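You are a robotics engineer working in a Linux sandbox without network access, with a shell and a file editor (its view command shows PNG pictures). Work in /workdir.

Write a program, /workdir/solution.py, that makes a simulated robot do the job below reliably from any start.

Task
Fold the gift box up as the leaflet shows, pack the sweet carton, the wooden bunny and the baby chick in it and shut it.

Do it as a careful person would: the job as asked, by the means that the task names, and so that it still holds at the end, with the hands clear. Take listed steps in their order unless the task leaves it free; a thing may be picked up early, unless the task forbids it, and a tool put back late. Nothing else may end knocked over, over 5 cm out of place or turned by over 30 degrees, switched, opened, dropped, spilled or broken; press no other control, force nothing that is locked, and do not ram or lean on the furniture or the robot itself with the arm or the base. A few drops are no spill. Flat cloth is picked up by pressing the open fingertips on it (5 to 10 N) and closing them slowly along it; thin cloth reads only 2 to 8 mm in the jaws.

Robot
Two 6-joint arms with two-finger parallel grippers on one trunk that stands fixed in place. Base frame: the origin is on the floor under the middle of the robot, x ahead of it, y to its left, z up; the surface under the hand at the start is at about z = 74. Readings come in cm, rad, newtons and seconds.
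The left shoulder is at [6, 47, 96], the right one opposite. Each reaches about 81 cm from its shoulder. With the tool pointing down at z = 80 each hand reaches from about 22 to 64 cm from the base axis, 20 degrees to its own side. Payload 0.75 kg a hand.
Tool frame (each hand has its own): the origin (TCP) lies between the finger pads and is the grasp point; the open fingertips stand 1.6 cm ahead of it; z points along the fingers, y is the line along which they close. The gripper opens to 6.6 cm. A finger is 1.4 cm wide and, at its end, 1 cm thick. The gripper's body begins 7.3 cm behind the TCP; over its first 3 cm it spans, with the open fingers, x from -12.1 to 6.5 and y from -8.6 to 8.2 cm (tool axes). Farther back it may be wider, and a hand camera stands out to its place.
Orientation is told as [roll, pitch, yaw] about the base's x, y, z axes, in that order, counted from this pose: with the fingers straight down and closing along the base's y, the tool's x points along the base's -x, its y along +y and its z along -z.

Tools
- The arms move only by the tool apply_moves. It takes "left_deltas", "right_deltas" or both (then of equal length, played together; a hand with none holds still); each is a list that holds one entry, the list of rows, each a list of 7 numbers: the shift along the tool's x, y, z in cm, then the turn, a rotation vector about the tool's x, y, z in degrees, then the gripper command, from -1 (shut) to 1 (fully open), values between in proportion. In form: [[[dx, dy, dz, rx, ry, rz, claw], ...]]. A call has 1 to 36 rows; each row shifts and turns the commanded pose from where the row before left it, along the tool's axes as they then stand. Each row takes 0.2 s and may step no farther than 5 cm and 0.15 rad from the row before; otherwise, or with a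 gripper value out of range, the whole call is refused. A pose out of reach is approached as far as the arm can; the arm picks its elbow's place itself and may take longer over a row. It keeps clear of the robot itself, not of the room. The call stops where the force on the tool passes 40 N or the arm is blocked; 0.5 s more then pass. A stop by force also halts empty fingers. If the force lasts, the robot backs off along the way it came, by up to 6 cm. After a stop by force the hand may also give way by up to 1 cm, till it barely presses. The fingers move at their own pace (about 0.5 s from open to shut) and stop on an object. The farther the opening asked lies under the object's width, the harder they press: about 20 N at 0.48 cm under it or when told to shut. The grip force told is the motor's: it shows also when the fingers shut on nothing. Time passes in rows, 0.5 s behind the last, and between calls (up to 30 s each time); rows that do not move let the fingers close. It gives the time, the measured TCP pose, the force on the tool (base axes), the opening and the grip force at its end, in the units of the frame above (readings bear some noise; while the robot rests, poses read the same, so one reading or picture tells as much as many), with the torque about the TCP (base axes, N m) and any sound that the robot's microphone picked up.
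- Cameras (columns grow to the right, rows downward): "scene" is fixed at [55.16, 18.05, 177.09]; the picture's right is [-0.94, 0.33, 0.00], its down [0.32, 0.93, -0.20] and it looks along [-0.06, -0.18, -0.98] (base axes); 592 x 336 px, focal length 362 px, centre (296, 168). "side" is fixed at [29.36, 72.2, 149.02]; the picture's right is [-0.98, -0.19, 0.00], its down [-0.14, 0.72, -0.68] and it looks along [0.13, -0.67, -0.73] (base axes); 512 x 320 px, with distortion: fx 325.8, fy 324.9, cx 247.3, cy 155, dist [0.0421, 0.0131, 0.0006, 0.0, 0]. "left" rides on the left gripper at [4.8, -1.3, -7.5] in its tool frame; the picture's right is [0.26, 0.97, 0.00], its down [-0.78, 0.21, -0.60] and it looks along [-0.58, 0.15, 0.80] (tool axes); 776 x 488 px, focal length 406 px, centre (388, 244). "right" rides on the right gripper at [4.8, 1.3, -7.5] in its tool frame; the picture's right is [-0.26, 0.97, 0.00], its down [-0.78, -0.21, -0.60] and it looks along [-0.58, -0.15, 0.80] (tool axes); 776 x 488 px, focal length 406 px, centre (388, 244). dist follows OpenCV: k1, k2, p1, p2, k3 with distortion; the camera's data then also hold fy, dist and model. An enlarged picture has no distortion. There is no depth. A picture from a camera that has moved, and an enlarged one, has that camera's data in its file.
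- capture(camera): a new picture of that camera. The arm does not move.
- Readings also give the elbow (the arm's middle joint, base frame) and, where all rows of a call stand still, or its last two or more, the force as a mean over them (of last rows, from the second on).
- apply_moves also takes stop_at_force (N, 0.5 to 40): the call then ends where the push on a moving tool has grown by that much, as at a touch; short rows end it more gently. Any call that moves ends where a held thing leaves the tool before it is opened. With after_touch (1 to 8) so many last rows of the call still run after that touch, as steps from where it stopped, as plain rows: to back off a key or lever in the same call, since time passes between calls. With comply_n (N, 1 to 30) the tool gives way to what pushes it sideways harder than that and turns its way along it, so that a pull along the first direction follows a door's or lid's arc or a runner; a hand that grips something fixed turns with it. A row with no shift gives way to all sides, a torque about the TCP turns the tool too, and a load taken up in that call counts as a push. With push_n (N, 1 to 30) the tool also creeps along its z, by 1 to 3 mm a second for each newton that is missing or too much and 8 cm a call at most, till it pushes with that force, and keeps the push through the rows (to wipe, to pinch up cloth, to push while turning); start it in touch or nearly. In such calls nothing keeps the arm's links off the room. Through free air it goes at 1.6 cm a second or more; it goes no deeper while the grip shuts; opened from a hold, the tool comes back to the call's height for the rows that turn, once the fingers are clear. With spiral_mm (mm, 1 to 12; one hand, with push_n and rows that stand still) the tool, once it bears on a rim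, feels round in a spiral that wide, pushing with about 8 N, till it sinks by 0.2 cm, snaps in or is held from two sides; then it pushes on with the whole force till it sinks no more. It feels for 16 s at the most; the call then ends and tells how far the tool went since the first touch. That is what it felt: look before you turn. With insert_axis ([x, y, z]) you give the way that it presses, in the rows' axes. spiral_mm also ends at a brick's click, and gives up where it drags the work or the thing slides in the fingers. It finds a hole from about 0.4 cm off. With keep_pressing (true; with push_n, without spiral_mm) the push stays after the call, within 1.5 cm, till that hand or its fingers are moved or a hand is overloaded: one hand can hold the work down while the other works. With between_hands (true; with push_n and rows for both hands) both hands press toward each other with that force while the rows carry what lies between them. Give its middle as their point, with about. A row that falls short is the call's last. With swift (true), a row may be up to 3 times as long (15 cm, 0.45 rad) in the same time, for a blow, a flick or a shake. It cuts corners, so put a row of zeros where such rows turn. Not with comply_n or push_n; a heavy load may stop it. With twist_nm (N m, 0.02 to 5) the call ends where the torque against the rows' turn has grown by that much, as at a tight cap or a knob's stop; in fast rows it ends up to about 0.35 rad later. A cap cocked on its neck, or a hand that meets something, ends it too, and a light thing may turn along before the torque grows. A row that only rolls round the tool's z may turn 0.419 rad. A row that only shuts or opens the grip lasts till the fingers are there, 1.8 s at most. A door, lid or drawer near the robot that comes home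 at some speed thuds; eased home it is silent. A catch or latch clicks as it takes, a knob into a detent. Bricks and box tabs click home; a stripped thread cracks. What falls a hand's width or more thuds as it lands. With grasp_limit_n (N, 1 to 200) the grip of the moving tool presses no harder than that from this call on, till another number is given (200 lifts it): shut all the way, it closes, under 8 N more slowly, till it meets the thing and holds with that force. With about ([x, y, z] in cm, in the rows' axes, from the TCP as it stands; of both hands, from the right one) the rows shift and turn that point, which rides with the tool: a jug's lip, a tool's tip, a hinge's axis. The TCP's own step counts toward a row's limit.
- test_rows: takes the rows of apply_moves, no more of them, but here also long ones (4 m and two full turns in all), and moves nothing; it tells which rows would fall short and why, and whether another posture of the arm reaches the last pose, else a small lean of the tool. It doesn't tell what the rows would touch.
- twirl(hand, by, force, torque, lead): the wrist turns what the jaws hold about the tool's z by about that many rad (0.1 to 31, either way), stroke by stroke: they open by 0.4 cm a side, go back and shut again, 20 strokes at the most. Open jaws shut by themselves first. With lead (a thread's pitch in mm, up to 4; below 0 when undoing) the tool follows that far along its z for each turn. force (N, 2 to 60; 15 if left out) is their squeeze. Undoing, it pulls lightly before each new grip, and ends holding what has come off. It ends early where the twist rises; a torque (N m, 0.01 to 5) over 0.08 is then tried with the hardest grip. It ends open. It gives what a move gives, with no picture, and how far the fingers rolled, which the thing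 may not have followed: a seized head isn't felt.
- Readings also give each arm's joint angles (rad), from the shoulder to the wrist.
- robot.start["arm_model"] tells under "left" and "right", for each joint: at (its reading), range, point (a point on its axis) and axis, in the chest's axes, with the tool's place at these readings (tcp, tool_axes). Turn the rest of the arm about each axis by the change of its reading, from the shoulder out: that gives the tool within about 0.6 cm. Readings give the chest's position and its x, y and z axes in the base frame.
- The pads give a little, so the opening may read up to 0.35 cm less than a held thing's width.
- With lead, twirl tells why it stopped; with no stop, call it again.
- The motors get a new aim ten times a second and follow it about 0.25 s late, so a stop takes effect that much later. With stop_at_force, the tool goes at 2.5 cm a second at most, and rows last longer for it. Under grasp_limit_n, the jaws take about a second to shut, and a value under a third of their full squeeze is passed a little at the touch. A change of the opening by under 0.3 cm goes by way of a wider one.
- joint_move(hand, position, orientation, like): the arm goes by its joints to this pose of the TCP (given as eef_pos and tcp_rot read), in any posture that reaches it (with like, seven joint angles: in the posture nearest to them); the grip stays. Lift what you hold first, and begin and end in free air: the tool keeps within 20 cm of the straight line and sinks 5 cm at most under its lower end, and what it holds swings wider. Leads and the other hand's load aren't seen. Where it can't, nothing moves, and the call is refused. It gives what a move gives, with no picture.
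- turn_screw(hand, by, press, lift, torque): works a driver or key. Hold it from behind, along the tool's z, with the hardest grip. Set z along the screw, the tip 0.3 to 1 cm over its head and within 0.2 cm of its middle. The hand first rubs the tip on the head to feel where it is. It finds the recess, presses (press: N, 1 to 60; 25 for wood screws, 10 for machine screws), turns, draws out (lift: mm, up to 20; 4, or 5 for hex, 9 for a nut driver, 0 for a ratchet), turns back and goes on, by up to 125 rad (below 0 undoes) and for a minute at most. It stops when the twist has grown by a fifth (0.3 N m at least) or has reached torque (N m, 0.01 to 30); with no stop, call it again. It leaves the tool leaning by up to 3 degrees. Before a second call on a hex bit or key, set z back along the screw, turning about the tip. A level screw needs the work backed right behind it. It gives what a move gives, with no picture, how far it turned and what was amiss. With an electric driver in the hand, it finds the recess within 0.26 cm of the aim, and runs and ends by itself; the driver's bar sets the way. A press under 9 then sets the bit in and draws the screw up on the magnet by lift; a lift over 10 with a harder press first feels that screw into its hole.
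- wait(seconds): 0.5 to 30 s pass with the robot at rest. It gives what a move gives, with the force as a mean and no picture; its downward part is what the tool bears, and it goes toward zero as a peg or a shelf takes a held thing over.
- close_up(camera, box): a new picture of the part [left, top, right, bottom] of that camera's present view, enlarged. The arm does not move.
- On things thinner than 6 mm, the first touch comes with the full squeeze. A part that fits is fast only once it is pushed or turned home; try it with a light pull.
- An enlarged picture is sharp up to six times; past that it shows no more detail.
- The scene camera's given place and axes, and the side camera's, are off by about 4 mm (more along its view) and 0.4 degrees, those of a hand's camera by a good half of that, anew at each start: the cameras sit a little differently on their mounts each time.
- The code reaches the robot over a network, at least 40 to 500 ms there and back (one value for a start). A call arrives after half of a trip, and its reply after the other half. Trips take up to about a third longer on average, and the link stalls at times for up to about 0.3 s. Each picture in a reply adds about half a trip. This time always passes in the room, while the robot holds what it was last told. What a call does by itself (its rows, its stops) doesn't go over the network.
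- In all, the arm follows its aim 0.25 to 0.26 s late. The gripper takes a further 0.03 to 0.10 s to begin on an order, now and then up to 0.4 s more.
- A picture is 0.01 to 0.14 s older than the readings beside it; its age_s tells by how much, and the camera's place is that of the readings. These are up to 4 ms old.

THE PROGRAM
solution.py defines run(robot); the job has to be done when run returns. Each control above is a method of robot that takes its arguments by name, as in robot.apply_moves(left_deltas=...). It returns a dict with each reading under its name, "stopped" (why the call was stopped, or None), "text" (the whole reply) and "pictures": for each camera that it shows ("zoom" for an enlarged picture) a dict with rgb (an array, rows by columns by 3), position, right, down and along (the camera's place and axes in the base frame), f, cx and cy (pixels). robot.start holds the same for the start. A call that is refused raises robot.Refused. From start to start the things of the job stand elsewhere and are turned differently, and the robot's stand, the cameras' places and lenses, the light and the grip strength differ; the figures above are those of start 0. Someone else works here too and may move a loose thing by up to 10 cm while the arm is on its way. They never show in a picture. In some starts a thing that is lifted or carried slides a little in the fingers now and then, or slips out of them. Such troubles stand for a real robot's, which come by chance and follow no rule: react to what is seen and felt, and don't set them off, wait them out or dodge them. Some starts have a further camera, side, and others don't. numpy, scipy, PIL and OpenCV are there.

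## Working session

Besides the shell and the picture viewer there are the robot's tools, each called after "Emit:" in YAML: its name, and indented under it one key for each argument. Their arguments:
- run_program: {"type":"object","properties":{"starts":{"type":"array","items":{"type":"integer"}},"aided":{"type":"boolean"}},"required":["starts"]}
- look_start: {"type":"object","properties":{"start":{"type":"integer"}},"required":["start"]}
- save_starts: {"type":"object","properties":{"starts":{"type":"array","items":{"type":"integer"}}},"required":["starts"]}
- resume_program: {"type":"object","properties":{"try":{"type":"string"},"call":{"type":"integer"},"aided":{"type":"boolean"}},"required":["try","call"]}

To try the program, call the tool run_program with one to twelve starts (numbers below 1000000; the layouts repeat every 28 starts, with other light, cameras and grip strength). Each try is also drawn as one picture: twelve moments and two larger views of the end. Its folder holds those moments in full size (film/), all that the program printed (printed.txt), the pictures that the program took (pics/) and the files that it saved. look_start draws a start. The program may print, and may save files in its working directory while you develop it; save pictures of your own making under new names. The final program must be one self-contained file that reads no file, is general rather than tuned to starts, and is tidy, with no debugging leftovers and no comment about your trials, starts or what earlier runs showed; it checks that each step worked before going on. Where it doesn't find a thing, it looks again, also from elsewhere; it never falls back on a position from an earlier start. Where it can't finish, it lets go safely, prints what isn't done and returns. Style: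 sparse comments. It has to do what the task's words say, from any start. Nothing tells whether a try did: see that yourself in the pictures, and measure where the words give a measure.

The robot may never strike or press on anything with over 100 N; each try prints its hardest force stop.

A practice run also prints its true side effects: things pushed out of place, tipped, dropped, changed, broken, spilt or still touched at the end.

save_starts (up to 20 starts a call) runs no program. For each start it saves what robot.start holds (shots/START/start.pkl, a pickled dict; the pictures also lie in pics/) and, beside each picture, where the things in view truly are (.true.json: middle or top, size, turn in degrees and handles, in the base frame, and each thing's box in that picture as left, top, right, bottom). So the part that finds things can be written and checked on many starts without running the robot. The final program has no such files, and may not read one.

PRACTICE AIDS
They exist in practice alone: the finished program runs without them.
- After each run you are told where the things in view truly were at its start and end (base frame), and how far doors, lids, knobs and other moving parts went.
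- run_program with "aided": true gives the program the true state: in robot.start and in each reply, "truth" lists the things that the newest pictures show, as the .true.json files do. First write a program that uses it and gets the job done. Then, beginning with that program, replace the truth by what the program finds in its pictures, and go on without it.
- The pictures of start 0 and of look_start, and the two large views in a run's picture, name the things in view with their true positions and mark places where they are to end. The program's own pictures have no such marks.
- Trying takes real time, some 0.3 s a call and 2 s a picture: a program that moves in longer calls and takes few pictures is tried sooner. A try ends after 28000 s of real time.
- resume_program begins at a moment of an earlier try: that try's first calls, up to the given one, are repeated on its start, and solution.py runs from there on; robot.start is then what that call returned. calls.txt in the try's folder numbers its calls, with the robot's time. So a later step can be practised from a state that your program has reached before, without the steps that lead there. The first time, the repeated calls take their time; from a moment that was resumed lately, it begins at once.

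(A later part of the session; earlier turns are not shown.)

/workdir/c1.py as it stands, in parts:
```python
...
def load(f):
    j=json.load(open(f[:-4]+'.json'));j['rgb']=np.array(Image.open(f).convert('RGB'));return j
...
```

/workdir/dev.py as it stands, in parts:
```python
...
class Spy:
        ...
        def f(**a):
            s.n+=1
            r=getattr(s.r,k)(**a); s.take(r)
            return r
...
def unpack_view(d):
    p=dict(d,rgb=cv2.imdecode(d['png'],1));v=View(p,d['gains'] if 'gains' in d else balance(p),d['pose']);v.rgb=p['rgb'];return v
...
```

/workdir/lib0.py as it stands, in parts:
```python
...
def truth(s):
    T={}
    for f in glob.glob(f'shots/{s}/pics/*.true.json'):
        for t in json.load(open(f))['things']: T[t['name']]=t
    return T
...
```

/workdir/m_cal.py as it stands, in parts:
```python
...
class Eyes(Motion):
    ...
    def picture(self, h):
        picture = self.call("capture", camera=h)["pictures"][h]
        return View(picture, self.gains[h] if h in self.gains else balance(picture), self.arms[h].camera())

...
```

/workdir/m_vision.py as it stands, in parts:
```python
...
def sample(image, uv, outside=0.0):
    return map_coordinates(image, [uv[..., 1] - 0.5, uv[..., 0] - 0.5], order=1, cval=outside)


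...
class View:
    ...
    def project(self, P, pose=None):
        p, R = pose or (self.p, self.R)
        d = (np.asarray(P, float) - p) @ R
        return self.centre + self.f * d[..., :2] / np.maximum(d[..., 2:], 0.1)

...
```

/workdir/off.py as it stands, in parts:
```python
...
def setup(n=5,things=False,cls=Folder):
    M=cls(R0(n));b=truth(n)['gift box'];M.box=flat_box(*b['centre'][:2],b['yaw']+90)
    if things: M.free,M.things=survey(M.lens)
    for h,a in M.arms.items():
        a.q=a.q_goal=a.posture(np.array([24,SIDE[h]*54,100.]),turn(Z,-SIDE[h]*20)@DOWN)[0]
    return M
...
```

```bash
cd /workdir; cat runs/077_start1017/log.txt | cut -c1-170; echo; cat runs/077_start1006/log.txt | cut -c1-220 | tail -28
```

```text
cal [ 36.  11. -17.] [ 35.7  10.9 -17. ] ['chick', 'carton', 'bunny']
42 78s cpu19 2m lift the back wall: l+0.7 -> box(36.0 11.1 -17) l0.8 -> Li-2
66 128s cpu22 3m lift the back wall: l0.6 -> Ba4 box(36.2 10.9 -19)
81 161s cpu23 4m lift the back wall: l0.6 -> Ba14 Tu2
95 192s cpu24 5m raise the back wall: l-0.6 l+-0.6 r+0.2 -> LBE2 LO2 r0.2 -> Ba45 Li1 box(36.7 11.0 -17)
115 244s cpu33 7m raise the back wall: l+0.6 ->  l0.7 -> Ba81 Li-1 Tu-33 LBE-0 box(36.4 11.2 -17)
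135 297s cpu37 8m move the box for the front wall: l0.8 -> Ba78 RFE2 box(41.1 11.3 -13)
147 330s cpu38 9m lift the front wall: l+1.0 ->  l1.4 -> Fr56 RW2
178 381s cpu41 11m fold the back: l+1.2 ->  l1.2 -> Ba86 Li10 Tu-24
199 427s cpu43 12m fold the front: l0.8 -> Fr84 LFE-2 LT-2 RFE-1 box(42.2 10.9 -16)
210 463s cpu46 13m move the box for the right side: l2.3 -> Fr92 Li8 Tu-25 LFE1 box(41.8 9.9 -4) !q0.85@222 Fr 91.9/82.3 
222 497s cpu47 13m fold the left back ear: l+0.7 -> Ba83 box(42.2 10.1 -4) l0.8 -> Fr90 Ba79 LBE86 RFE3
241 542s cpu51 15m fold the left front ear: l0.7 -> LFE89
251 573s cpu52 16m fold the right back ear: r+1.0 -> Ba77 RFE-0 box(42.1 9.7 -5) r1.0 -> Ba74 RBE89
272 618s cpu54 18m fold the right front ear: r0.9 -> LBE84 LI-2 RFE89
284 657s cpu56 19m square the back wall: r0.6 -> Ba87 LO3
296 690s cpu57 21m lift the right side: r1.9 -> LFE87 RT4 RI24
310 716s cpu58 22m raise the right side: r1.9 -> RO40 RT13 RI33
320 738s cpu59 23m crease the right side: r1.0 -> Ba86 RO50 RT45 RI46
334 773s cpu60 24m roll the right side in: r0.4 -> RO90 RT88 RI92
350 813s cpu64 25m move the box for the rest: l2.4 -> Tu-28 LFE89 LBE86 RW-0 box(38.1 2.3 8)
362 847s cpu65 26m lift the left side: l+1.7 ->  l2.3 -> LO2 LT4 LI25
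385 885s cpu67 28m raise the left side: l0.9 -> LO37 LT14 LI32 box(38.4 2.4 8)
395 908s cpu68 28m crease the left side: l1.0 -> LO51 LT51 LI44
413 946s cpu69 30m roll the left side in: l0.7 -> Ba92 LBE90 LO90 LT88 LI92 {2 pics }
429 1002s cpu72 32m pack the carton: r0.4 l-22.5 !q0.63@441  aim [-0.  -0.3  0. ] -> box(38.3 2.1 10) {2 pics ca(0.1 -3.5|0.1 -3.5 t0) bu(5.7 -34.8|7.0 -35.2 t0) }
454 1049s cpu75 33m pack the bunny: r0.4 l-34.7 aim [-0.1 -0.2 -0. ] -> box(39.1 1.7 8) {2 pics ca(0.1 -3.6|0.0 -3.6 t0) bu(-1.0 1.5|0.8 1.6 t0) }
475 1096s cpu78 34m pack the chick: r0.1 l-49.1 !q0.68@483  aim [ 0.1 -0.3  0. ] -> box(39.1 2.2 7) {1 pics ch(0.6 4.2|0.7 4.3 t0) ca(0.1 -3.8|0.0 -3.9 t0) bu(-0.8 0.7|0.
498 1147s cpu83 35m fold the left wing: l+0.8 ->  l0.8 -> LW90
518 1190s cpu85 37m fold the right wing: r+1.5 -> Tu-30 r1.5 -> RW91
537 1237s cpu86 38m fold the tuck: r+0.9 ->  r2.1 -> Li10 Tu55
557 1281s cpu88 39m shut the lid: r1.2 -> Fr93 Li90 Tu89 box(38.6 2.2 8)
DONE
576 1326s cpu89

343 685s cpu119 20m fold the back: l+1.3 -> LO2 l2.0 -> Ba86 Li8 LBE-2
364 734s cpu120 21m fold the front: l1.0 -> Fr85 LFE-2 LT-3 box(41.5 14.3 2)
375 768s cpu122 22m move the box for the right side: l2.7 -> Tu-4 box(32.8 14.2 -4)
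387 806s cpu124 23m fold the left back ear: l+0.7 -> Fr95 Ba83 Li6 LFE7 box(32.5 14.2 -4) l0.8 -> Ba80 LBE85
407 852s cpu128 24m fold the left front ear: l0.7 -> Fr92 LFE88 LI-2
417 883s cpu131 25m fold the right back ear: r+1.0 -> Fr96 Ba79 Tu-2 LFE82 box(33.0 14.2 -4) !q0.84@428 Fr 96.5/88.6  r1.1 -> Ba76 RFE3 RBE88 !q0.87@438 Fr 96.8/88.7 
438 929s cpu133 27m fold the right front ear: r0.8 -> Fr90 RFE87 box(32.7 14.3 -4)
450 969s cpu137 28m square the back wall: r0.1 r+0.1 -> Ba75 LFE83 LBE83 r0.0 -> Ba86 RFE71 box(33.0 14.2 -4)
471 1013s cpu143 30m fold the right front ear: r0.1 -> RFE101
483 1055s cpu148 32m lift the right side: r2.0 -> Fr92 RT5 RI25
496 1080s cpu149 33m raise the right side: r1.7 -> RO42 RT12 RI32
506 1103s cpu149 34m crease the right side: r0.8 -> LFE85 RO50 RT46 RI45 !q0.82@521 RFE 100.4/91.4 
521 1140s cpu152 35m roll the right side in: r0.2 [SHORT 532 ["right hand out of reach, approached as far as the arm can: row 5 (row 5: the arm would meet the robot's body; short by 0.6 cm and 0.0 rad)"] ] FAILED the rig
543 1192s cpu159 37m click the right side home: r+1.3 -> LFE87 box(33.5 14.2 -4) r1.4 -> Fr90 RBE87 RT94 RI86
561 1223s cpu160 38m click the right side home: r1.4 -> RO85
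570 1241s cpu161 39m move the box for the rest: l2.7 -> RO87 box(32.7 6.0 8)
582 1276s cpu162 39m lift the left side: l+1.6 -> LT-5 l1.7 -> LT-3 LI-6 RT92
605 1313s cpu164 40m lift the left side: l1.6 -> 
621 1340s cpu165 41m lift the left side: l1.6 -> LT-1
637 1367s cpu166 42m lift the left side: l1.6 -> LI-8
652 1393s cpu167 43m lift the left side: l1.6 -> 
668 1419s cpu168 44m lift the left side: l1.6 -> RO89
684 1446s cpu169 45m lift the left side: l1.6 -> 
700 1473s cpu170 46m lift the left side: l1.6 -> 
716 1500s cpu171 47m lift the left side: l1.6 -> 
730 1525s cpu172 49m lift the left side:
END could not lift the left side
730 1525s cpu172
```

```bash
cd /workdir; for s in 1003 13; do echo == $s; sed -n 1,34p runs/079_start$s/verbose.txt | cut -c1-120; done
```

```text
== 1003
   6 l travel box(37.1 17.2 8)
   chose left 0.9 [14.] [-1.1  6.7 79.2 46. ]
   43 l travel box(36.7 17.2 8) carton(-12.7 -36.0 1.4 76 t0) bunny(-4.7 -37.6 1.2 -14 t0) chick(3.0 -40.0 2.0 76 t0)

   48 r -1.2 -6.6 0.65 e -0.0 -0.1 -0.1 f -1 -1 21 g6.6  
 -> box(36.7 17.3 8)
   59 l 23.7 9.6 0.07 e -0.1 -0.1 -0.2 f 1 0 12 g0.0  
   60 l 23.6 8.3 0.11 e -0.2 -0.5 0.0 f -4 6 2 g0.0  
   61 l 23.7 7.9 0.13 e -0.1 -0.4 0.1 f -2 6 1 g0.0 box(36.9 17.1 6) 
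   62 r -1.2 -6.5 0.74 e -0.1 0.0 0.0 f 1 0 22 g6.6  
   63 l 22.0 6.1 5.81 e -0.8 -2.2 0.3 f 4 -2 -2 g0.0  
   66 l 22.8 6.2 2.05 e -0.9 -2.1 0.4 f -4 2 2 g0.0  
   67 r -1.2 -6.6 0.71 e -0.0 -0.1 0.0 f -2 -5 23 g6.6  
   68 l 23.7 10.9 2.78 e 0.1 0.0 0.1 f 5 -1 -1 g0.0  
   71 l 23.8 9.4 0.07 e 0.1 -0.2 -0.2 f 3 -0 10 g0.0  
   72 l 23.6 8.8 0.08 e -0.1 -0.0 0.0 f -5 5 3 g0.0  
   73 l 23.7 8.8 0.09 e -0.1 -0.1 0.0 f -4 4 1 g0.0  
   74 l 22.4 7.4 5.63 e -0.5 -1.4 0.1 f 6 -4 -2 g0.0  
   77 l 23.2 7.5 1.83 e -0.5 -1.3 0.2 f -6 2 1 g0.0  
   78 l 23.7 11.4 2.54 e 0.1 0.1 -0.1 f 5 -1 -3 g0.0  
   81 l 23.8 9.6 0.10 e 0.0 -0.0 -0.1 f -4 3 8 g0.0  
   82 l 23.6 8.5 0.09 e -0.2 -0.3 -0.0 f -4 7 3 g0.0  
   83 l 23.6 8.4 0.07 e -0.1 -0.1 -0.0 f -7 6 3 g0.0 box(37.2 17.0 4) 
   84 l 22.3 6.7 5.65 e -0.5 -1.7 0.1 f 6 -2 -2 g0.0  
   87 l 23.0 6.5 1.95 e -0.7 -2.0 0.3 f -5 2 1 g0.0  
   88 l 23.9 11.2 2.63 e 0.2 0.2 -0.1 f 6 -2 -2 g0.0  
   91 l 23.7 9.5 0.07 e -0.0 -0.2 -0.2 f -2 2 7 g0.0  
   92 l 23.6 8.5 0.10 e -0.2 -0.3 0.0 f -5 7 4 g0.0  
   93 l 23.6 8.4 0.08 e -0.1 -0.1 0.0 f -4 6 1 g0.0  
   94 r -1.2 -6.2 0.71 e 0.1 0.0 0.0 f 2 1 24 g6.6  
   95 l 22.1 6.6 5.78 e -0.8 -1.9 0.3 f 6 -2 -1 g0.0 box(37.5 16.8 2) 
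   98 l 23.0 6.6 2.00 e -0.7 -1.9 0.3 f -4 2 1 g0.0  
   99 r -1.2 -6.3 0.69 e 0.1 -0.0 -0.0 f 1 -2 21 g6.6  
   100 l 23.7 11.2 2.57 e -0.0 0.2 -0.1 f 6 -2 -3 g0.0  
== 13
   6 l travel box(33.5 16.0 14)
   chose left 1.2 [14.] [-1.  5. 70. 47.]
   43 l travel box(33.5 16.3 14) chick(1.4 -33.7 2.0 112 t0)

   47 r -1.2 -4.9 0.59 e -0.2 0.1 -0.1 f 0 -0 20 g6.6  
 -> box(33.5 16.3 14)
   55 l 23.6 9.6 0.05 e -0.1 -0.0 -0.2 f 2 0 11 g0.0  
   56 l 23.6 8.4 0.10 e -0.1 -0.4 0.1 f -2 6 2 g0.0  
   57 l 23.7 8.0 0.17 e -0.0 -0.4 0.1 f -3 5 1 g0.0 box(33.7 16.2 12) 
   58 r -1.3 -4.9 0.68 e -0.3 0.1 -0.0 f 2 1 24 g6.5  
   59 l 22.8 7.5 5.85 e -0.1 -0.8 0.4 f 5 1 -2 g0.0 Fr2 Ba12 Li9 box(33.8 16.1 11 z74.2 t2) 
   62 l 23.1 6.8 2.09 e -0.5 -1.7 0.5 f -4 1 -1 g0.0 Ba0 Li-0 box(33.8 16.0 11) 
   63 r -1.5 -4.7 0.59 e -0.5 0.3 -0.1 f 0 1 19 g6.6  
   64 l 23.7 10.9 2.72 e 0.0 0.0 0.1 f 4 -2 -2 g0.0  
   69 l 23.6 9.6 0.03 e -0.1 -0.0 -0.2 f -0 0 15 g0.0  
   70 l 23.7 9.3 0.08 e -0.0 0.5 0.1 f -8 8 7 g0.0  
   71 l 23.7 9.0 0.10 e 0.0 0.2 0.1 f -5 5 5 g0.0  
   72 l 23.8 8.9 0.09 e 0.0 0.1 0.1 f -5 7 8 g0.0  
   73 l 23.8 8.9 0.09 e 0.0 0.1 0.1 f -4 7 6 g0.0  
   74 l 22.9 8.6 5.57 e -0.0 -0.2 0.1 f 6 0 -2 g0.0 Ba12 Li10 
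   77 l 23.3 7.8 1.82 e -0.4 -1.0 0.2 f -4 2 2 g0.0 Ba-0 Li0 
   78 l 23.8 11.4 2.67 e 0.2 0.1 0.1 f 5 -1 -1 g0.0  
   81 l 23.7 9.5 0.07 e -0.0 -0.1 -0.2 f -2 2 10 g0.0  
   82 l 23.7 8.9 0.08 e -0.0 0.1 0.0 f -7 8 6 g0.0  
   83 l 23.7 8.9 0.08 e 0.0 0.1 0.0 f -5 8 3 g0.0  
   84 l 22.8 8.1 5.65 e -0.1 -0.6 0.1 f 6 -0 -2 g0.0 Ba12 Li10 box(34.1 15.8 8) 
   87 l 23.0 7.3 1.85 e -0.7 -1.5 0.2 f -3 2 1 g0.0 Ba-0 Li0 
   88 l 23.8 11.5 2.53 e 0.2 0.2 -0.1 f 4 -1 -1 g0.0  
   91 l 23.8 9.4 0.07 e 0.0 -0.2 -0.2 f 1 0 8 g0.0  
   92 l 23.7 9.1 0.07 e 0.0 0.2 -0.0 f -7 8 6 g0.0  
   93 l 23.9 8.6 0.14 e 0.1 -0.2 0.1 f -1 4 1 g0.0  
   94 r -1.5 -4.3 0.67 e -0.5 0.2 -0.0 f 2 0 21 g6.5  
   95 l 22.9 8.2 5.66 e -0.0 -0.6 0.1 f 6 0 -2 g0.0 Ba11 Li9 box(34.3 15.6 6) 
   98 l 23.0 7.5 1.91 e -0.6 -1.4 0.3 f -4 2 1 g0.0 Ba-0 Li-0 
```

```bash
cd /workdir; for d in runs/078*; do echo "== $d"; cat $d/log.txt; echo; done | cut -c1-170
```

```text
== runs/078_start1003
cal [36.7 17.1  7.8] [37.1 17.2  8. ] ['bunny', 'chick', 'carton'] l+0.9[14.] [-1.1  6.7 79.2 46. ] -> box(36.7 17.2 8)
END Traceback (most recent call last):
  File "/workdir/dev.py", line 130, in go
    if then: then(M)
             ~~~~^^^
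  File "/workdir/p9.py", line 37, in probe
    try: trial(M,h,option[0],*VAR[(i+START)%5 if i<5 else START%2],full=i==5)
         ~~~~~^^^^^^^^^^^^^^^^^^^^^^^^^^^^^^^^^^^^^^^^^^^^^^^^^^^^^^^^^^^^^^^
  File "/workdir/p9.py", line 14, in trial
    M.attempt=1;log('\n P%.1f tw%d'%(P,tw),mom(),end=' ')
                                           ~~~^^
  File "/workdir/p9.py", line 13, in mom
    m=np.array(M.reply[g+'_moment']);c=M.arms[g].pose[1][:,1];return 'm%.1f/%.1f'%(m@unit(cross(c,Z)),m[2])
               ~~~~~~~^^^^^^^^^^^^^
KeyError: 'right_moment'

51 98s cpu25

== runs/078_start1006
cal [ 32.7  20.6 -10.7] [ 33.   20.3 -11. ] ['bunny', 'chick', 'carton'] l+0.8[11.8] [-0.2  6.6 75.6 36.7] -> box(32.7 20.7 -11)
END Traceback (most recent call last):
  File "/workdir/dev.py", line 130, in go
    if then: then(M)
             ~~~~^^^
  File "/workdir/p9.py", line 37, in probe
    try: trial(M,h,option[0],*VAR[(i+START)%5 if i<5 else START%2],full=i==5)
         ~~~~~^^^^^^^^^^^^^^^^^^^^^^^^^^^^^^^^^^^^^^^^^^^^^^^^^^^^^^^^^^^^^^^
  File "/workdir/p9.py", line 14, in trial
    M.attempt=1;log('\n P%.1f tw%d'%(P,tw),mom(),end=' ')
                                           ~~~^^
  File "/workdir/p9.py", line 13, in mom
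    m=np.array(M.reply[g+'_moment']);c=M.arms[g].pose[1][:,1];return 'm%.1f/%.1f'%(m@unit(cross(c,Z)),m[2])
               ~~~~~~~^^^^^^^^^^^^^
KeyError: 'right_moment'

51 96s cpu24

== runs/078_start1017
cal [ 36.  11. -17.] [ 35.7  10.9 -17. ] ['carton', 'bunny', 'chick'] l+0.6[32.] [-1.   2.  57.7 35.8] -> box(36.0 11.0 -17)
END Traceback (most recent call last):
  File "/workdir/dev.py", line 130, in go
    if then: then(M)
             ~~~~^^^
  File "/workdir/p9.py", line 37, in probe
    try: trial(M,h,option[0],*VAR[(i+START)%5 if i<5 else START%2],full=i==5)
         ~~~~~^^^^^^^^^^^^^^^^^^^^^^^^^^^^^^^^^^^^^^^^^^^^^^^^^^^^^^^^^^^^^^^
  File "/workdir/p9.py", line 14, in trial
    M.attempt=1;log('\n P%.1f tw%d'%(P,tw),mom(),end=' ')
                                           ~~~^^
  File "/workdir/p9.py", line 13, in mom
    m=np.array(M.reply[g+'_moment']);c=M.arms[g].pose[1][:,1];return 'm%.1f/%.1f'%(m@unit(cross(c,Z)),m[2])
               ~~~~~~~^^^^^^^^^^^^^
KeyError: 'right_moment'

51 100s cpu24

== runs/078_start1024
cal [ 33.8   7.6 -23.9] [ 33.9   8.1 -23. ] ['bunny', 'chick', 'carton'] l+0.4 r+0.1[38.] [-1.2  2.1 57.3 35.8] -> Fr3 Tu38 LBE-2 box(33.8 7.6 -24)
END Traceback (most recent call last):
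  File "/workdir/dev.py", line 130, in go
    if then: then(M)
             ~~~~^^^
  File "/workdir/p9.py", line 37, in probe
    try: trial(M,h,option[0],*VAR[(i+START)%5 if i<5 else START%2],full=i==5)
         ~~~~~^^^^^^^^^^^^^^^^^^^^^^^^^^^^^^^^^^^^^^^^^^^^^^^^^^^^^^^^^^^^^^^
  File "/workdir/p9.py", line 14, in trial
    M.attempt=1;log('\n P%.1f tw%d'%(P,tw),mom(),end=' ')
                                           ~~~^^
  File "/workdir/p9.py", line 13, in mom
    m=np.array(M.reply[g+'_moment']);c=M.arms[g].pose[1][:,1];return 'm%.1f/%.1f'%(m@unit(cross(c,Z)),m[2])
               ~~~~~~~^^^^^^^^^^^^^
KeyError: 'right_moment'

105 206s cpu46

== runs/078_start1031
cal [36.7 17.2  7.8] [37.1 17.2  8. ] ['chick', 'bunny', 'carton'] l+0.9[14.] [-1.1  6.7 79.2 46. ] -> box(36.7 17.2 8)
END Traceback (most recent call last):
  File "/workdir/dev.py", line 130, in go
    if then: then(M)
             ~~~~^^^
  File "/workdir/p9.py", line 37, in probe
    try: trial(M,h,option[0],*VAR[(i+START)%5 if i<5 else START%2],full=i==5)
         ~~~~~^^^^^^^^^^^^^^^^^^^^^^^^^^^^^^^^^^^^^^^^^^^^^^^^^^^^^^^^^^^^^^^
  File "/workdir/p9.py", line 14, in trial
    M.attempt=1;log('\n P%.1f tw%d'%(P,tw),mom(),end=' ')
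                                           ~~~^^
  File "/workdir/p9.py", line 13, in mom
    m=np.array(M.reply[g+'_moment']);c=M.arms[g].pose[1][:,1];return 'm%.1f/%.1f'%(m@unit(cross(c,Z)),m[2])
               ~~~~~~~^^^^^^^^^^^^^
KeyError: 'right_moment'

51 100s cpu27

== runs/078_start13
cal [33.5 16.3 14.2] [33.5 16.  14. ] ['carton', 'chick', 'bunny'] l+1.2[14.] [-1.  5. 70. 47.] -> box(33.5 16.3 14)
END Traceback (most recent call last):
  File "/workdir/dev.py", line 130, in go
    if then: then(M)
             ~~~~^^^
  File "/workdir/p9.py", line 37, in probe
    try: trial(M,h,option[0],*VAR[(i+START)%5 if i<5 else START%2],full=i==5)
         ~~~~~^^^^^^^^^^^^^^^^^^^^^^^^^^^^^^^^^^^^^^^^^^^^^^^^^^^^^^^^^^^^^^^
  File "/workdir/p9.py", line 14, in trial
    M.attempt=1;log('\n P%.1f tw%d'%(P,tw),mom(),end=' ')
                                           ~~~^^
  File "/workdir/p9.py", line 13, in mom
    m=np.array(M.reply[g+'_moment']);c=M.arms[g].pose[1][:,1];return 'm%.1f/%.1f'%(m@unit(cross(c,Z)),m[2])
               ~~~~~~~^^^^^^^^^^^^^
KeyError: 'right_moment'

51 106s cpu24

== runs/078_start24
cal [ 37.   11.9 -23.5] [ 36.8  11.9 -24. ] ['bunny', 'chick', 'carton'] l+0.5 r+-9.7[38.] [-1.1  4.9 67.5 47.7] -> box(37.1 12.0 -24)
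END Traceback (most recent call last):
  File "/workdir/dev.py", line 130, in go
    if then: then(M)
             ~~~~^^^
  File "/workdir/p9.py", line 37, in probe
    try: trial(M,h,option[0],*VAR[(i+START)%5 if i<5 else START%2],full=i==5)
         ~~~~~^^^^^^^^^^^^^^^^^^^^^^^^^^^^^^^^^^^^^^^^^^^^^^^^^^^^^^^^^^^^^^^
  File "/workdir/p9.py", line 14, in trial
    M.attempt=1;log('\n P%.1f tw%d'%(P,tw),mom(),end=' ')
                                           ~~~^^
  File "/workdir/p9.py", line 13, in mom
    m=np.array(M.reply[g+'_moment']);c=M.arms[g].pose[1][:,1];return 'm%.1f/%.1f'%(m@unit(cross(c,Z)),m[2])
               ~~~~~~~^^^^^^^^^^^^^
KeyError: 'right_moment'

53 108s cpu30

== runs/078_start3
cal [ 32.1   2.7 -15.1] [ 32.3   2.9 -15. ] ['bunny', 'chick', 'carton'] l+0.3 r+0.8[21.7] [-0.9  5.  69.8 48. ] -> box(32.1 2.7 -15)
END Traceback (most recent call last):
  File "/workdir/dev.py", line 130, in go
    if then: then(M)
             ~~~~^^^
  File "/workdir/p9.py", line 37, in probe
    try: trial(M,h,option[0],*VAR[(i+START)%5 if i<5 else START%2],full=i==5)
         ~~~~~^^^^^^^^^^^^^^^^^^^^^^^^^^^^^^^^^^^^^^^^^^^^^^^^^^^^^^^^^^^^^^^
  File "/workdir/p9.py", line 14, in trial
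    M.attempt=1;log('\n P%.1f tw%d'%(P,tw),mom(),end=' ')
                                           ~~~^^
  File "/workdir/p9.py", line 13, in mom
    m=np.array(M.reply[g+'_moment']);c=M.arms[g].pose[1][:,1];return 'm%.1f/%.1f'%(m@unit(cross(c,Z)),m[2])
               ~~~~~~~^^^^^^^^^^^^^
KeyError: 'left_moment'

51 107s cpu29

== runs/078_start30
cal [ 27.7   2.5 -25.3] [ 28.3   2.4 -25. ] ['bunny', 'chick', 'carton'] l+0.4 r+1.3[14.] [-1.  5. 70. 47.] -> box(27.8 2.5 -25)
END Traceback (most recent call last):
  File "/workdir/dev.py", line 130, in go
    if then: then(M)
             ~~~~^^^
  File "/workdir/p9.py", line 37, in probe
    try: trial(M,h,option[0],*VAR[(i+START)%5 if i<5 else START%2],full=i==5)
         ~~~~~^^^^^^^^^^^^^^^^^^^^^^^^^^^^^^^^^^^^^^^^^^^^^^^^^^^^^^^^^^^^^^^
  File "/workdir/p9.py", line 14, in trial
    M.attempt=1;log('\n P%.1f tw%d'%(P,tw),mom(),end=' ')
                                           ~~~^^
  File "/workdir/p9.py", line 13, in mom
    m=np.array(M.reply[g+'_moment']);c=M.arms[g].pose[1][:,1];return 'm%.1f/%.1f'%(m@unit(cross(c,Z)),m[2])
               ~~~~~~~^^^^^^^^^^^^^
KeyError: 'left_moment'

51 102s cpu26

== runs/078_start50
cal [38.4 10.8  7.3] [38.1 10.8  7. ] ['chick', 'carton', 'bunny'] l+1.0[21.9] [-1.4  2.2 45.8 28.9] -> box(38.4 10.9 7)
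END Traceback (most recent call last):
  File "/workdir/dev.py", line 130, in go
    if then: then(M)
             ~~~~^^^
  File "/workdir/p9.py", line 37, in probe
    try: trial(M,h,option[0],*VAR[(i+START)%5 if i<5 else START%2],full=i==5)
         ~~~~~^^^^^^^^^^^^^^^^^^^^^^^^^^^^^^^^^^^^^^^^^^^^^^^^^^^^^^^^^^^^^^^
  File "/workdir/p9.py", line 14, in trial
    M.attempt=1;log('\n P%.1f tw%d'%(P,tw),mom(),end=' ')
                                           ~~~^^
  File "/workdir/p9.py", line 13, in mom
    m=np.array(M.reply[g+'_moment']);c=M.arms[g].pose[1][:,1];return 'm%.1f/%.1f'%(m@unit(cross(c,Z)),m[2])
               ~~~~~~~^^^^^^^^^^^^^
KeyError: 'right_moment'

51 97s cpu28
```

```bash
cd /workdir; cat > t7.py <<'E'
import off
from off import *
ims=[]
for n in (8,14):
    M=setup(n,True);T=truth(n)
    print(n,{k:(np.round(v['centre'],1).tolist(),v.get('yaw'),v.get('tilt'),v.get('size')) for k,v in T.items() if 'gift box ' not in k})
    v=M.lens;gx,gy=np.meshgrid(np.arange(70,10,-1/8),np.arange(35,-45,-1/8),indexing='ij')
    uv=v.project(np.dstack([gx,gy,np.full(gx.shape,74.5)]))
    ims.append(np.dstack([sample(v.picture['rgb'][...,c].astype(float),uv) for c in (2,1,0)]))
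cv2.imwrite('v/tray.png',np.hstack(ims))
E
python3 t7.py; ls shots | wc -l
```

```text
8 {'gift box': ([25.9, 2.6, 74.1], -110.0, 0, [18.1, 10.7, 0.2]), 'sweet carton': ([36.5, -29.6, 75.5], 135.0, 0, [6.0, 4.0, 2.2]), 'wooden bunny': ([41.9, -23.4, 75.4], 45.0, 0, [3.4, 6.9, 1.8]), 'baby chick': ([47.9, -18.1, 76.3], 135.0, 0, [3.4, 3.8, 3.5]), 'gift tray': ([42.1, -23.9, 74.6], 135.0, 0, [13.0, 25.0, 1.0]), 'checked napkin': ([46.5, -60.1, 75.5], None, None, None)}
14 {'gift box': ([28.5, 5.3, 74.1], -112.0, 0, [18.1, 10.7, 0.2]), 'sweet carton': ([41.8, -17.0, 75.7], 20.0, 0, [6.0, 4.0, 2.2]), 'wooden bunny': ([45.0, -24.6, 75.4], -70.0, 0, [3.4, 6.9, 1.8]), 'baby chick': ([47.3, -32.3, 76.2], 20.0, 0, [3.4, 3.8, 3.5]), 'gift tray': ([44.5, -24.5, 74.6], 20.0, 0, [13.0, 25.0, 1.0])}
48[ WARN:0@1.209] global loadsave.cpp:1063 imwrite_ Unsupported depth image for selected encoder is fallbacked to CV_8U.
```

View /workdir/v/tray.png

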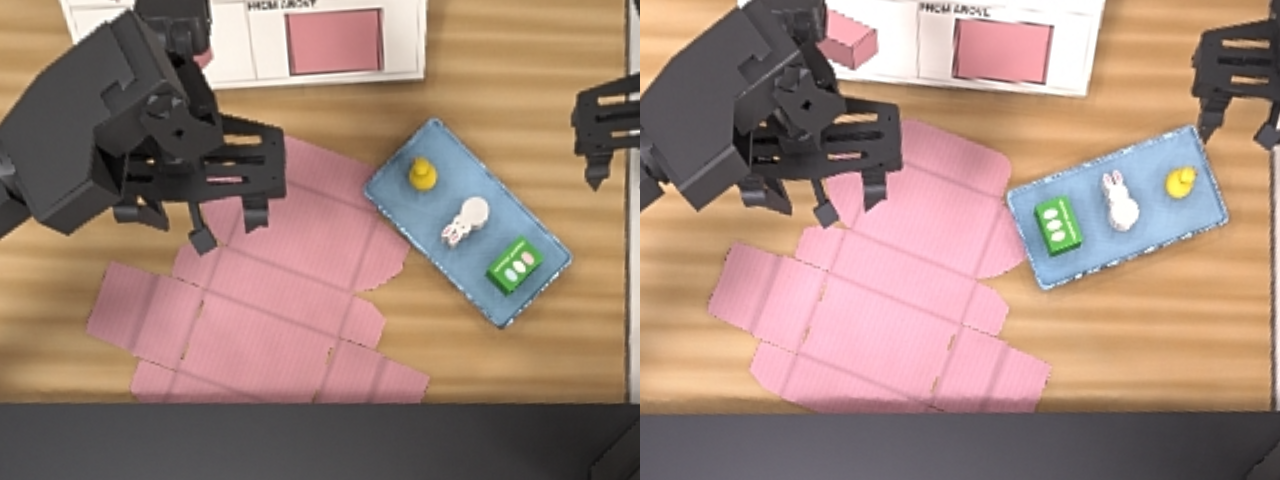

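```bash
cd /workdir; tail -14 runs/077_start1024/log.txt | cut -c1-260; tail -11 runs/077_start1025/log.txt | cut -c1-260; cat t_gift.py | head -40; ls runs/077_start1024/pics | tail -12
```

```text
557 1197s cpu106 37m pack the carton: r0.2 l-45.6 aim [-0.2 -0.2  0. ] -> box(38.4 2.4 9) {2 pics bu(6.8 -43.1|6.7 -41.7 t0) ca(0.6 -3.4|0.7 -3.4 t0) }
578 1243s cpu109 38m pack the bunny: r0.3 l-49.3 aim [-0.  -0.1  0. ] -> box(38.7 1.6 9) {2 pics bu(-0.3 0.6|1.6 0.4 t0) ca(1.0 -5.0|1.0 -5.0 t0) }
597 1293s cpu113 39m pack the chick: r0.1 l-56.6 !q0.59@603  aim [-0.  -0.7 -0. ] -> box(39.0 2.3 9) {1 pics bu(-18.0 -1.9|1.4 -0.5 t0) ca(1.1 -5.6|1.1 -5.7 t0) ch(0.3 4.4|0.7 4.2 t0) }
618 1341s cpu117 40m pack the bunny: r0.4 l0.3 !q0.63@624  FAILED the bunny has moved -> Tu4 !q0.66@630  ->  !q0.68@635  {1 pics bu(-17.7 -1.2|1.5 -0.4 t0) ca(1.1 -5.5|1.2 -5.6 t0) ch(0.4 4.4|0.7 4.3 t0) }
635 1363s cpu122 41m pack the bunny: r0.3 l0.2 !q0.62@642 Fr 95.7/89.4  FAILED the bunny has moved -> Fr97 Tu0 !q0.68@648 Fr 96.9/89.4  -> Fr91 {1 pics bu(-17.7 -1.3|1.5 -0.4 t0) ca(1.1 -5.5|1.2 -5.6 t0) ch(0.4 4.4|0.7 4.3 t0) }
653 1388s cpu128 41m pack the bunny: r0.5 l0.3 !q0.64@659  FAILED the bunny has moved ->  {1 pics bu(-17.7 -1.2|1.4 -0.4 t0) ca(1.1 -5.5|1.1 -5.6 t0) ch(0.4 4.4|0.7 4.3 t0) }
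665 1408s cpu131 42m pack the bunny: r0.6 l0.3 !q0.64@673  FAILED the bunny has moved -> Tu3 {1 pics bu(-17.7 -1.2|1.4 -0.4 t0) ca(1.1 -5.5|1.2 -5.6 t0) ch(0.4 4.4|0.7 4.3 t0) }
679 1431s cpu135 42m pack the bunny: r0.4 l0.3 !q0.63@687  FAILED the bunny has moved -> Tu0 {1 pics bu(-17.7 -1.2|1.4 -0.4 t0) ca(1.1 -5.5|1.2 -5.6 t0) ch(0.4 4.4|0.7 4.3 t0) }
693 1453s cpu138 43m pack the bunny: r0.4 l0.3 !q0.65@701  FAILED the bunny has moved -> Tu4 {1 pics bu(-17.7 -1.2|1.4 -0.4 t0) ca(1.1 -5.5|1.1 -5.6 t0) ch(0.3 4.4|0.7 4.3 t0) }
707 1476s cpu141 43m pack the bunny: r0.5 l0.3 !q0.64@713  FAILED the bunny has moved -> Tu-0 {1 pics bu(-17.7 -1.2|1.4 -0.4 t0) ca(1.1 -5.5|1.2 -5.6 t0) ch(0.4 4.4|0.7 4.3 t0) }
719 1497s cpu146 44m pack the bunny: r0.4 l0.2 !q0.63@724  FAILED the bunny has moved -> Fr94 {1 pics bu(-17.7 -1.2|1.5 -0.4 t0) ca(1.1 -5.5|1.2 -5.6 t0) ch(0.4 4.4|0.7 4.3 t0) }
730 1517s cpu149 44m pack the bunny:
END could not pack the bunny
732 1517s cpu149
410 945s cpu58 31m pack the carton: r0.1 l-32.9 aim [ 0.2 -0.2  0. ] -> box(38.3 1.6 10) {7 pics bu(-4.6 -31.9|-4.9 -33.3 t0) ca(0.3 -3.6|0.2 -3.5 t0) }
435 1013s cpu62 32m pack the bunny: r0.2 l-24.2 aim [ 0.1 -0.1  0. ] -> RW0 box(38.9 1.0 7) {8 pics bu(-10.2 14.7|0.9 2.0 t0) ca(0.3 -3.7|0.2 -3.6 t0) }
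461 1076s cpu66 34m pack the bunny: r0.0 l0.2 FAILED the bunny has moved ->  {8 pics bu(-0.5 1.9|0.9 1.9 t0) ca(0.3 -3.7|0.2 -3.6 t0) }
482 1118s cpu70 35m pack the chick: r0.0 l-20.7 aim [ 0.1 -0.4  0. ] -> box(38.8 1.3 6) {8 pics bu(-10.9 14.5|0.9 1.1 t0) ch(0.9 3.9|0.9 4.3 t0) ca(0.3 -3.9|0.2 -3.8 t0) }
509 1188s cpu75 36m pack the bunny: r-0.0 l0.2 FAILED the bunny has moved ->  {8 pics bu(-0.5 1.0|0.8 1.1 t0) ch(0.9 3.9|0.9 4.3 t0) ca(0.3 -3.9|0.2 -3.9 t0) }
528 1229s cpu79 37m fold the left wing: l+0.8 ->  l1.1 -> LW91
555 1272s cpu80 38m fold the right wing: r+1.5 ->  r1.5 -> RW93
574 1318s cpu82 40m fold the tuck: r+0.9 ->  r2.0 -> Tu56
596 1362s cpu84 41m shut the lid: r1.1 -> Li92 Tu92 LW87 box(38.1 1.1 7)
DONE
615 1406s cpu85
from lib0 import *
from m_vision import *
import time
N={'carton':('sweet carton',0),'bunny':('wooden bunny',90),'chick':('baby chick',90)}
for s in range(28):
    S=pickle.load(open(f'shots/{s}/start.pkl','rb'));T=truth(s);o=[];t0=time.time()
    for c in('scene','right'):
        v=View(S['pictures'][c]);e=None
        for n,(k,d) in N.items():
            g=find_gift(v,n,lambda p:74.4 if 15<p[0]<66 and -46<p[1]<40 else None)
            if g is None: o.append('%-17s'%'   -');continue
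            if k in T:
                t=T[k];c0=g.foot+turn(Z,g.heading)@X*{'carton':0,'bunny':1.35,'chick':.2}[n]
                o.append('%5.1f %5.1f %5.0f'%(*(c0[:2]-t['centre'][:2]),(g.heading-t['yaw']-d+90)%180-90))
            else: o.append('%-17s'%'   ?')
    print('%2d'%s,'|'.join(o),'%.1f'%(time.time()-t0))
782_zoom.json
782_zoom.png
783_right.json
783_right.png
786_zoom.json
786_zoom.png
787_right.json
787_right.png
788_zoom.json
788_zoom.png
790_zoom.json
790_zoom.png
```

```bash
cd /workdir; ls runs/077_start1024/pics | grep png | awk -F_ '$1>640 && $1<665' | tr '\n' ' '; echo; ls runs/077_start1025/pics | grep png | awk -F_ '$1>470 && $1<505' | tr '\n' ' '; cat runs/077_start1024/calls.txt | sed -n 614,622p | cut -c1-150
```

```text
650_zoom.png 651_right.png 652_zoom.png 654_zoom.png 655_zoom.png 658_zoom.png 659_right.png 
472_zoom.png 473_right.png 484_zoom.png 485_right.png 486_zoom.png 488_zoom.png 489_zoom.png 490_zoom.png 491_zoom.png 493_right.png 497_zoom.png 498_right.png 614 1331.6 s apply_moves
615 1335.4 s apply_moves
616 1335.5 s close_up
617 1335.6 s capture
618 1336.1 s close_up
619 1341.2 s apply_moves
620 1341.3 s close_up
621 1344.7 s apply_moves
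622 1349.2 s apply_moves
```

```bash
cd /workdir; cat > t8.py <<'E'
from dev import *
import glob,json
def views_of(run,n):
    M,k,T=pickle.load(open(f'runs/{run}/ck_{n}.pkl','rb'));return M
ims=[]
for run,n in(('077_start1024',618),('077_start1025',461)):
    cks=sorted(int(f.split('_')[-1][:-4]) for f in glob.glob(f'runs/{run}/ck_*.pkl'));ck=min(c for c in cks if c>n);M=views_of(run,ck)
    g=M.gifts['bunny'];print(run,ck,g.foot)
    looks=sorted(glob.glob(f'runs/{run}/look_*.pkl'));L=pickle.load(open([l for l in looks if int(l[-8:-4])<=n][-1],'rb'))
    v=unpack_view(L['views'][0]);im=v.rgb.copy();u=v.project(g.foot);cv2.circle(im,tuple(map(int,u)),30,(255,0,0),1);ims.append(im[...,::-1]);print(u)
cv2.imwrite('v/fb.png',np.hstack(ims))
E
python3 t8.py; ls runs/077_start1024/pics | grep png | awk -F_ '$1>660 && $1<690' | tr '\n' ' '
```

```text
077_start1024 635 [21.5 -2.3 74. ]
[443.3 225.6]
077_start1025 482 [26.9 14.3 74. ]
[481.8 158.4]
672_zoom.png 673_right.png 674_zoom.png 676_zoom.png 680_zoom.png 681_right.png 684_zoom.png 685_right.png 686_zoom.png 687_zoom.png 688_right.png 689_zoom.png 
```

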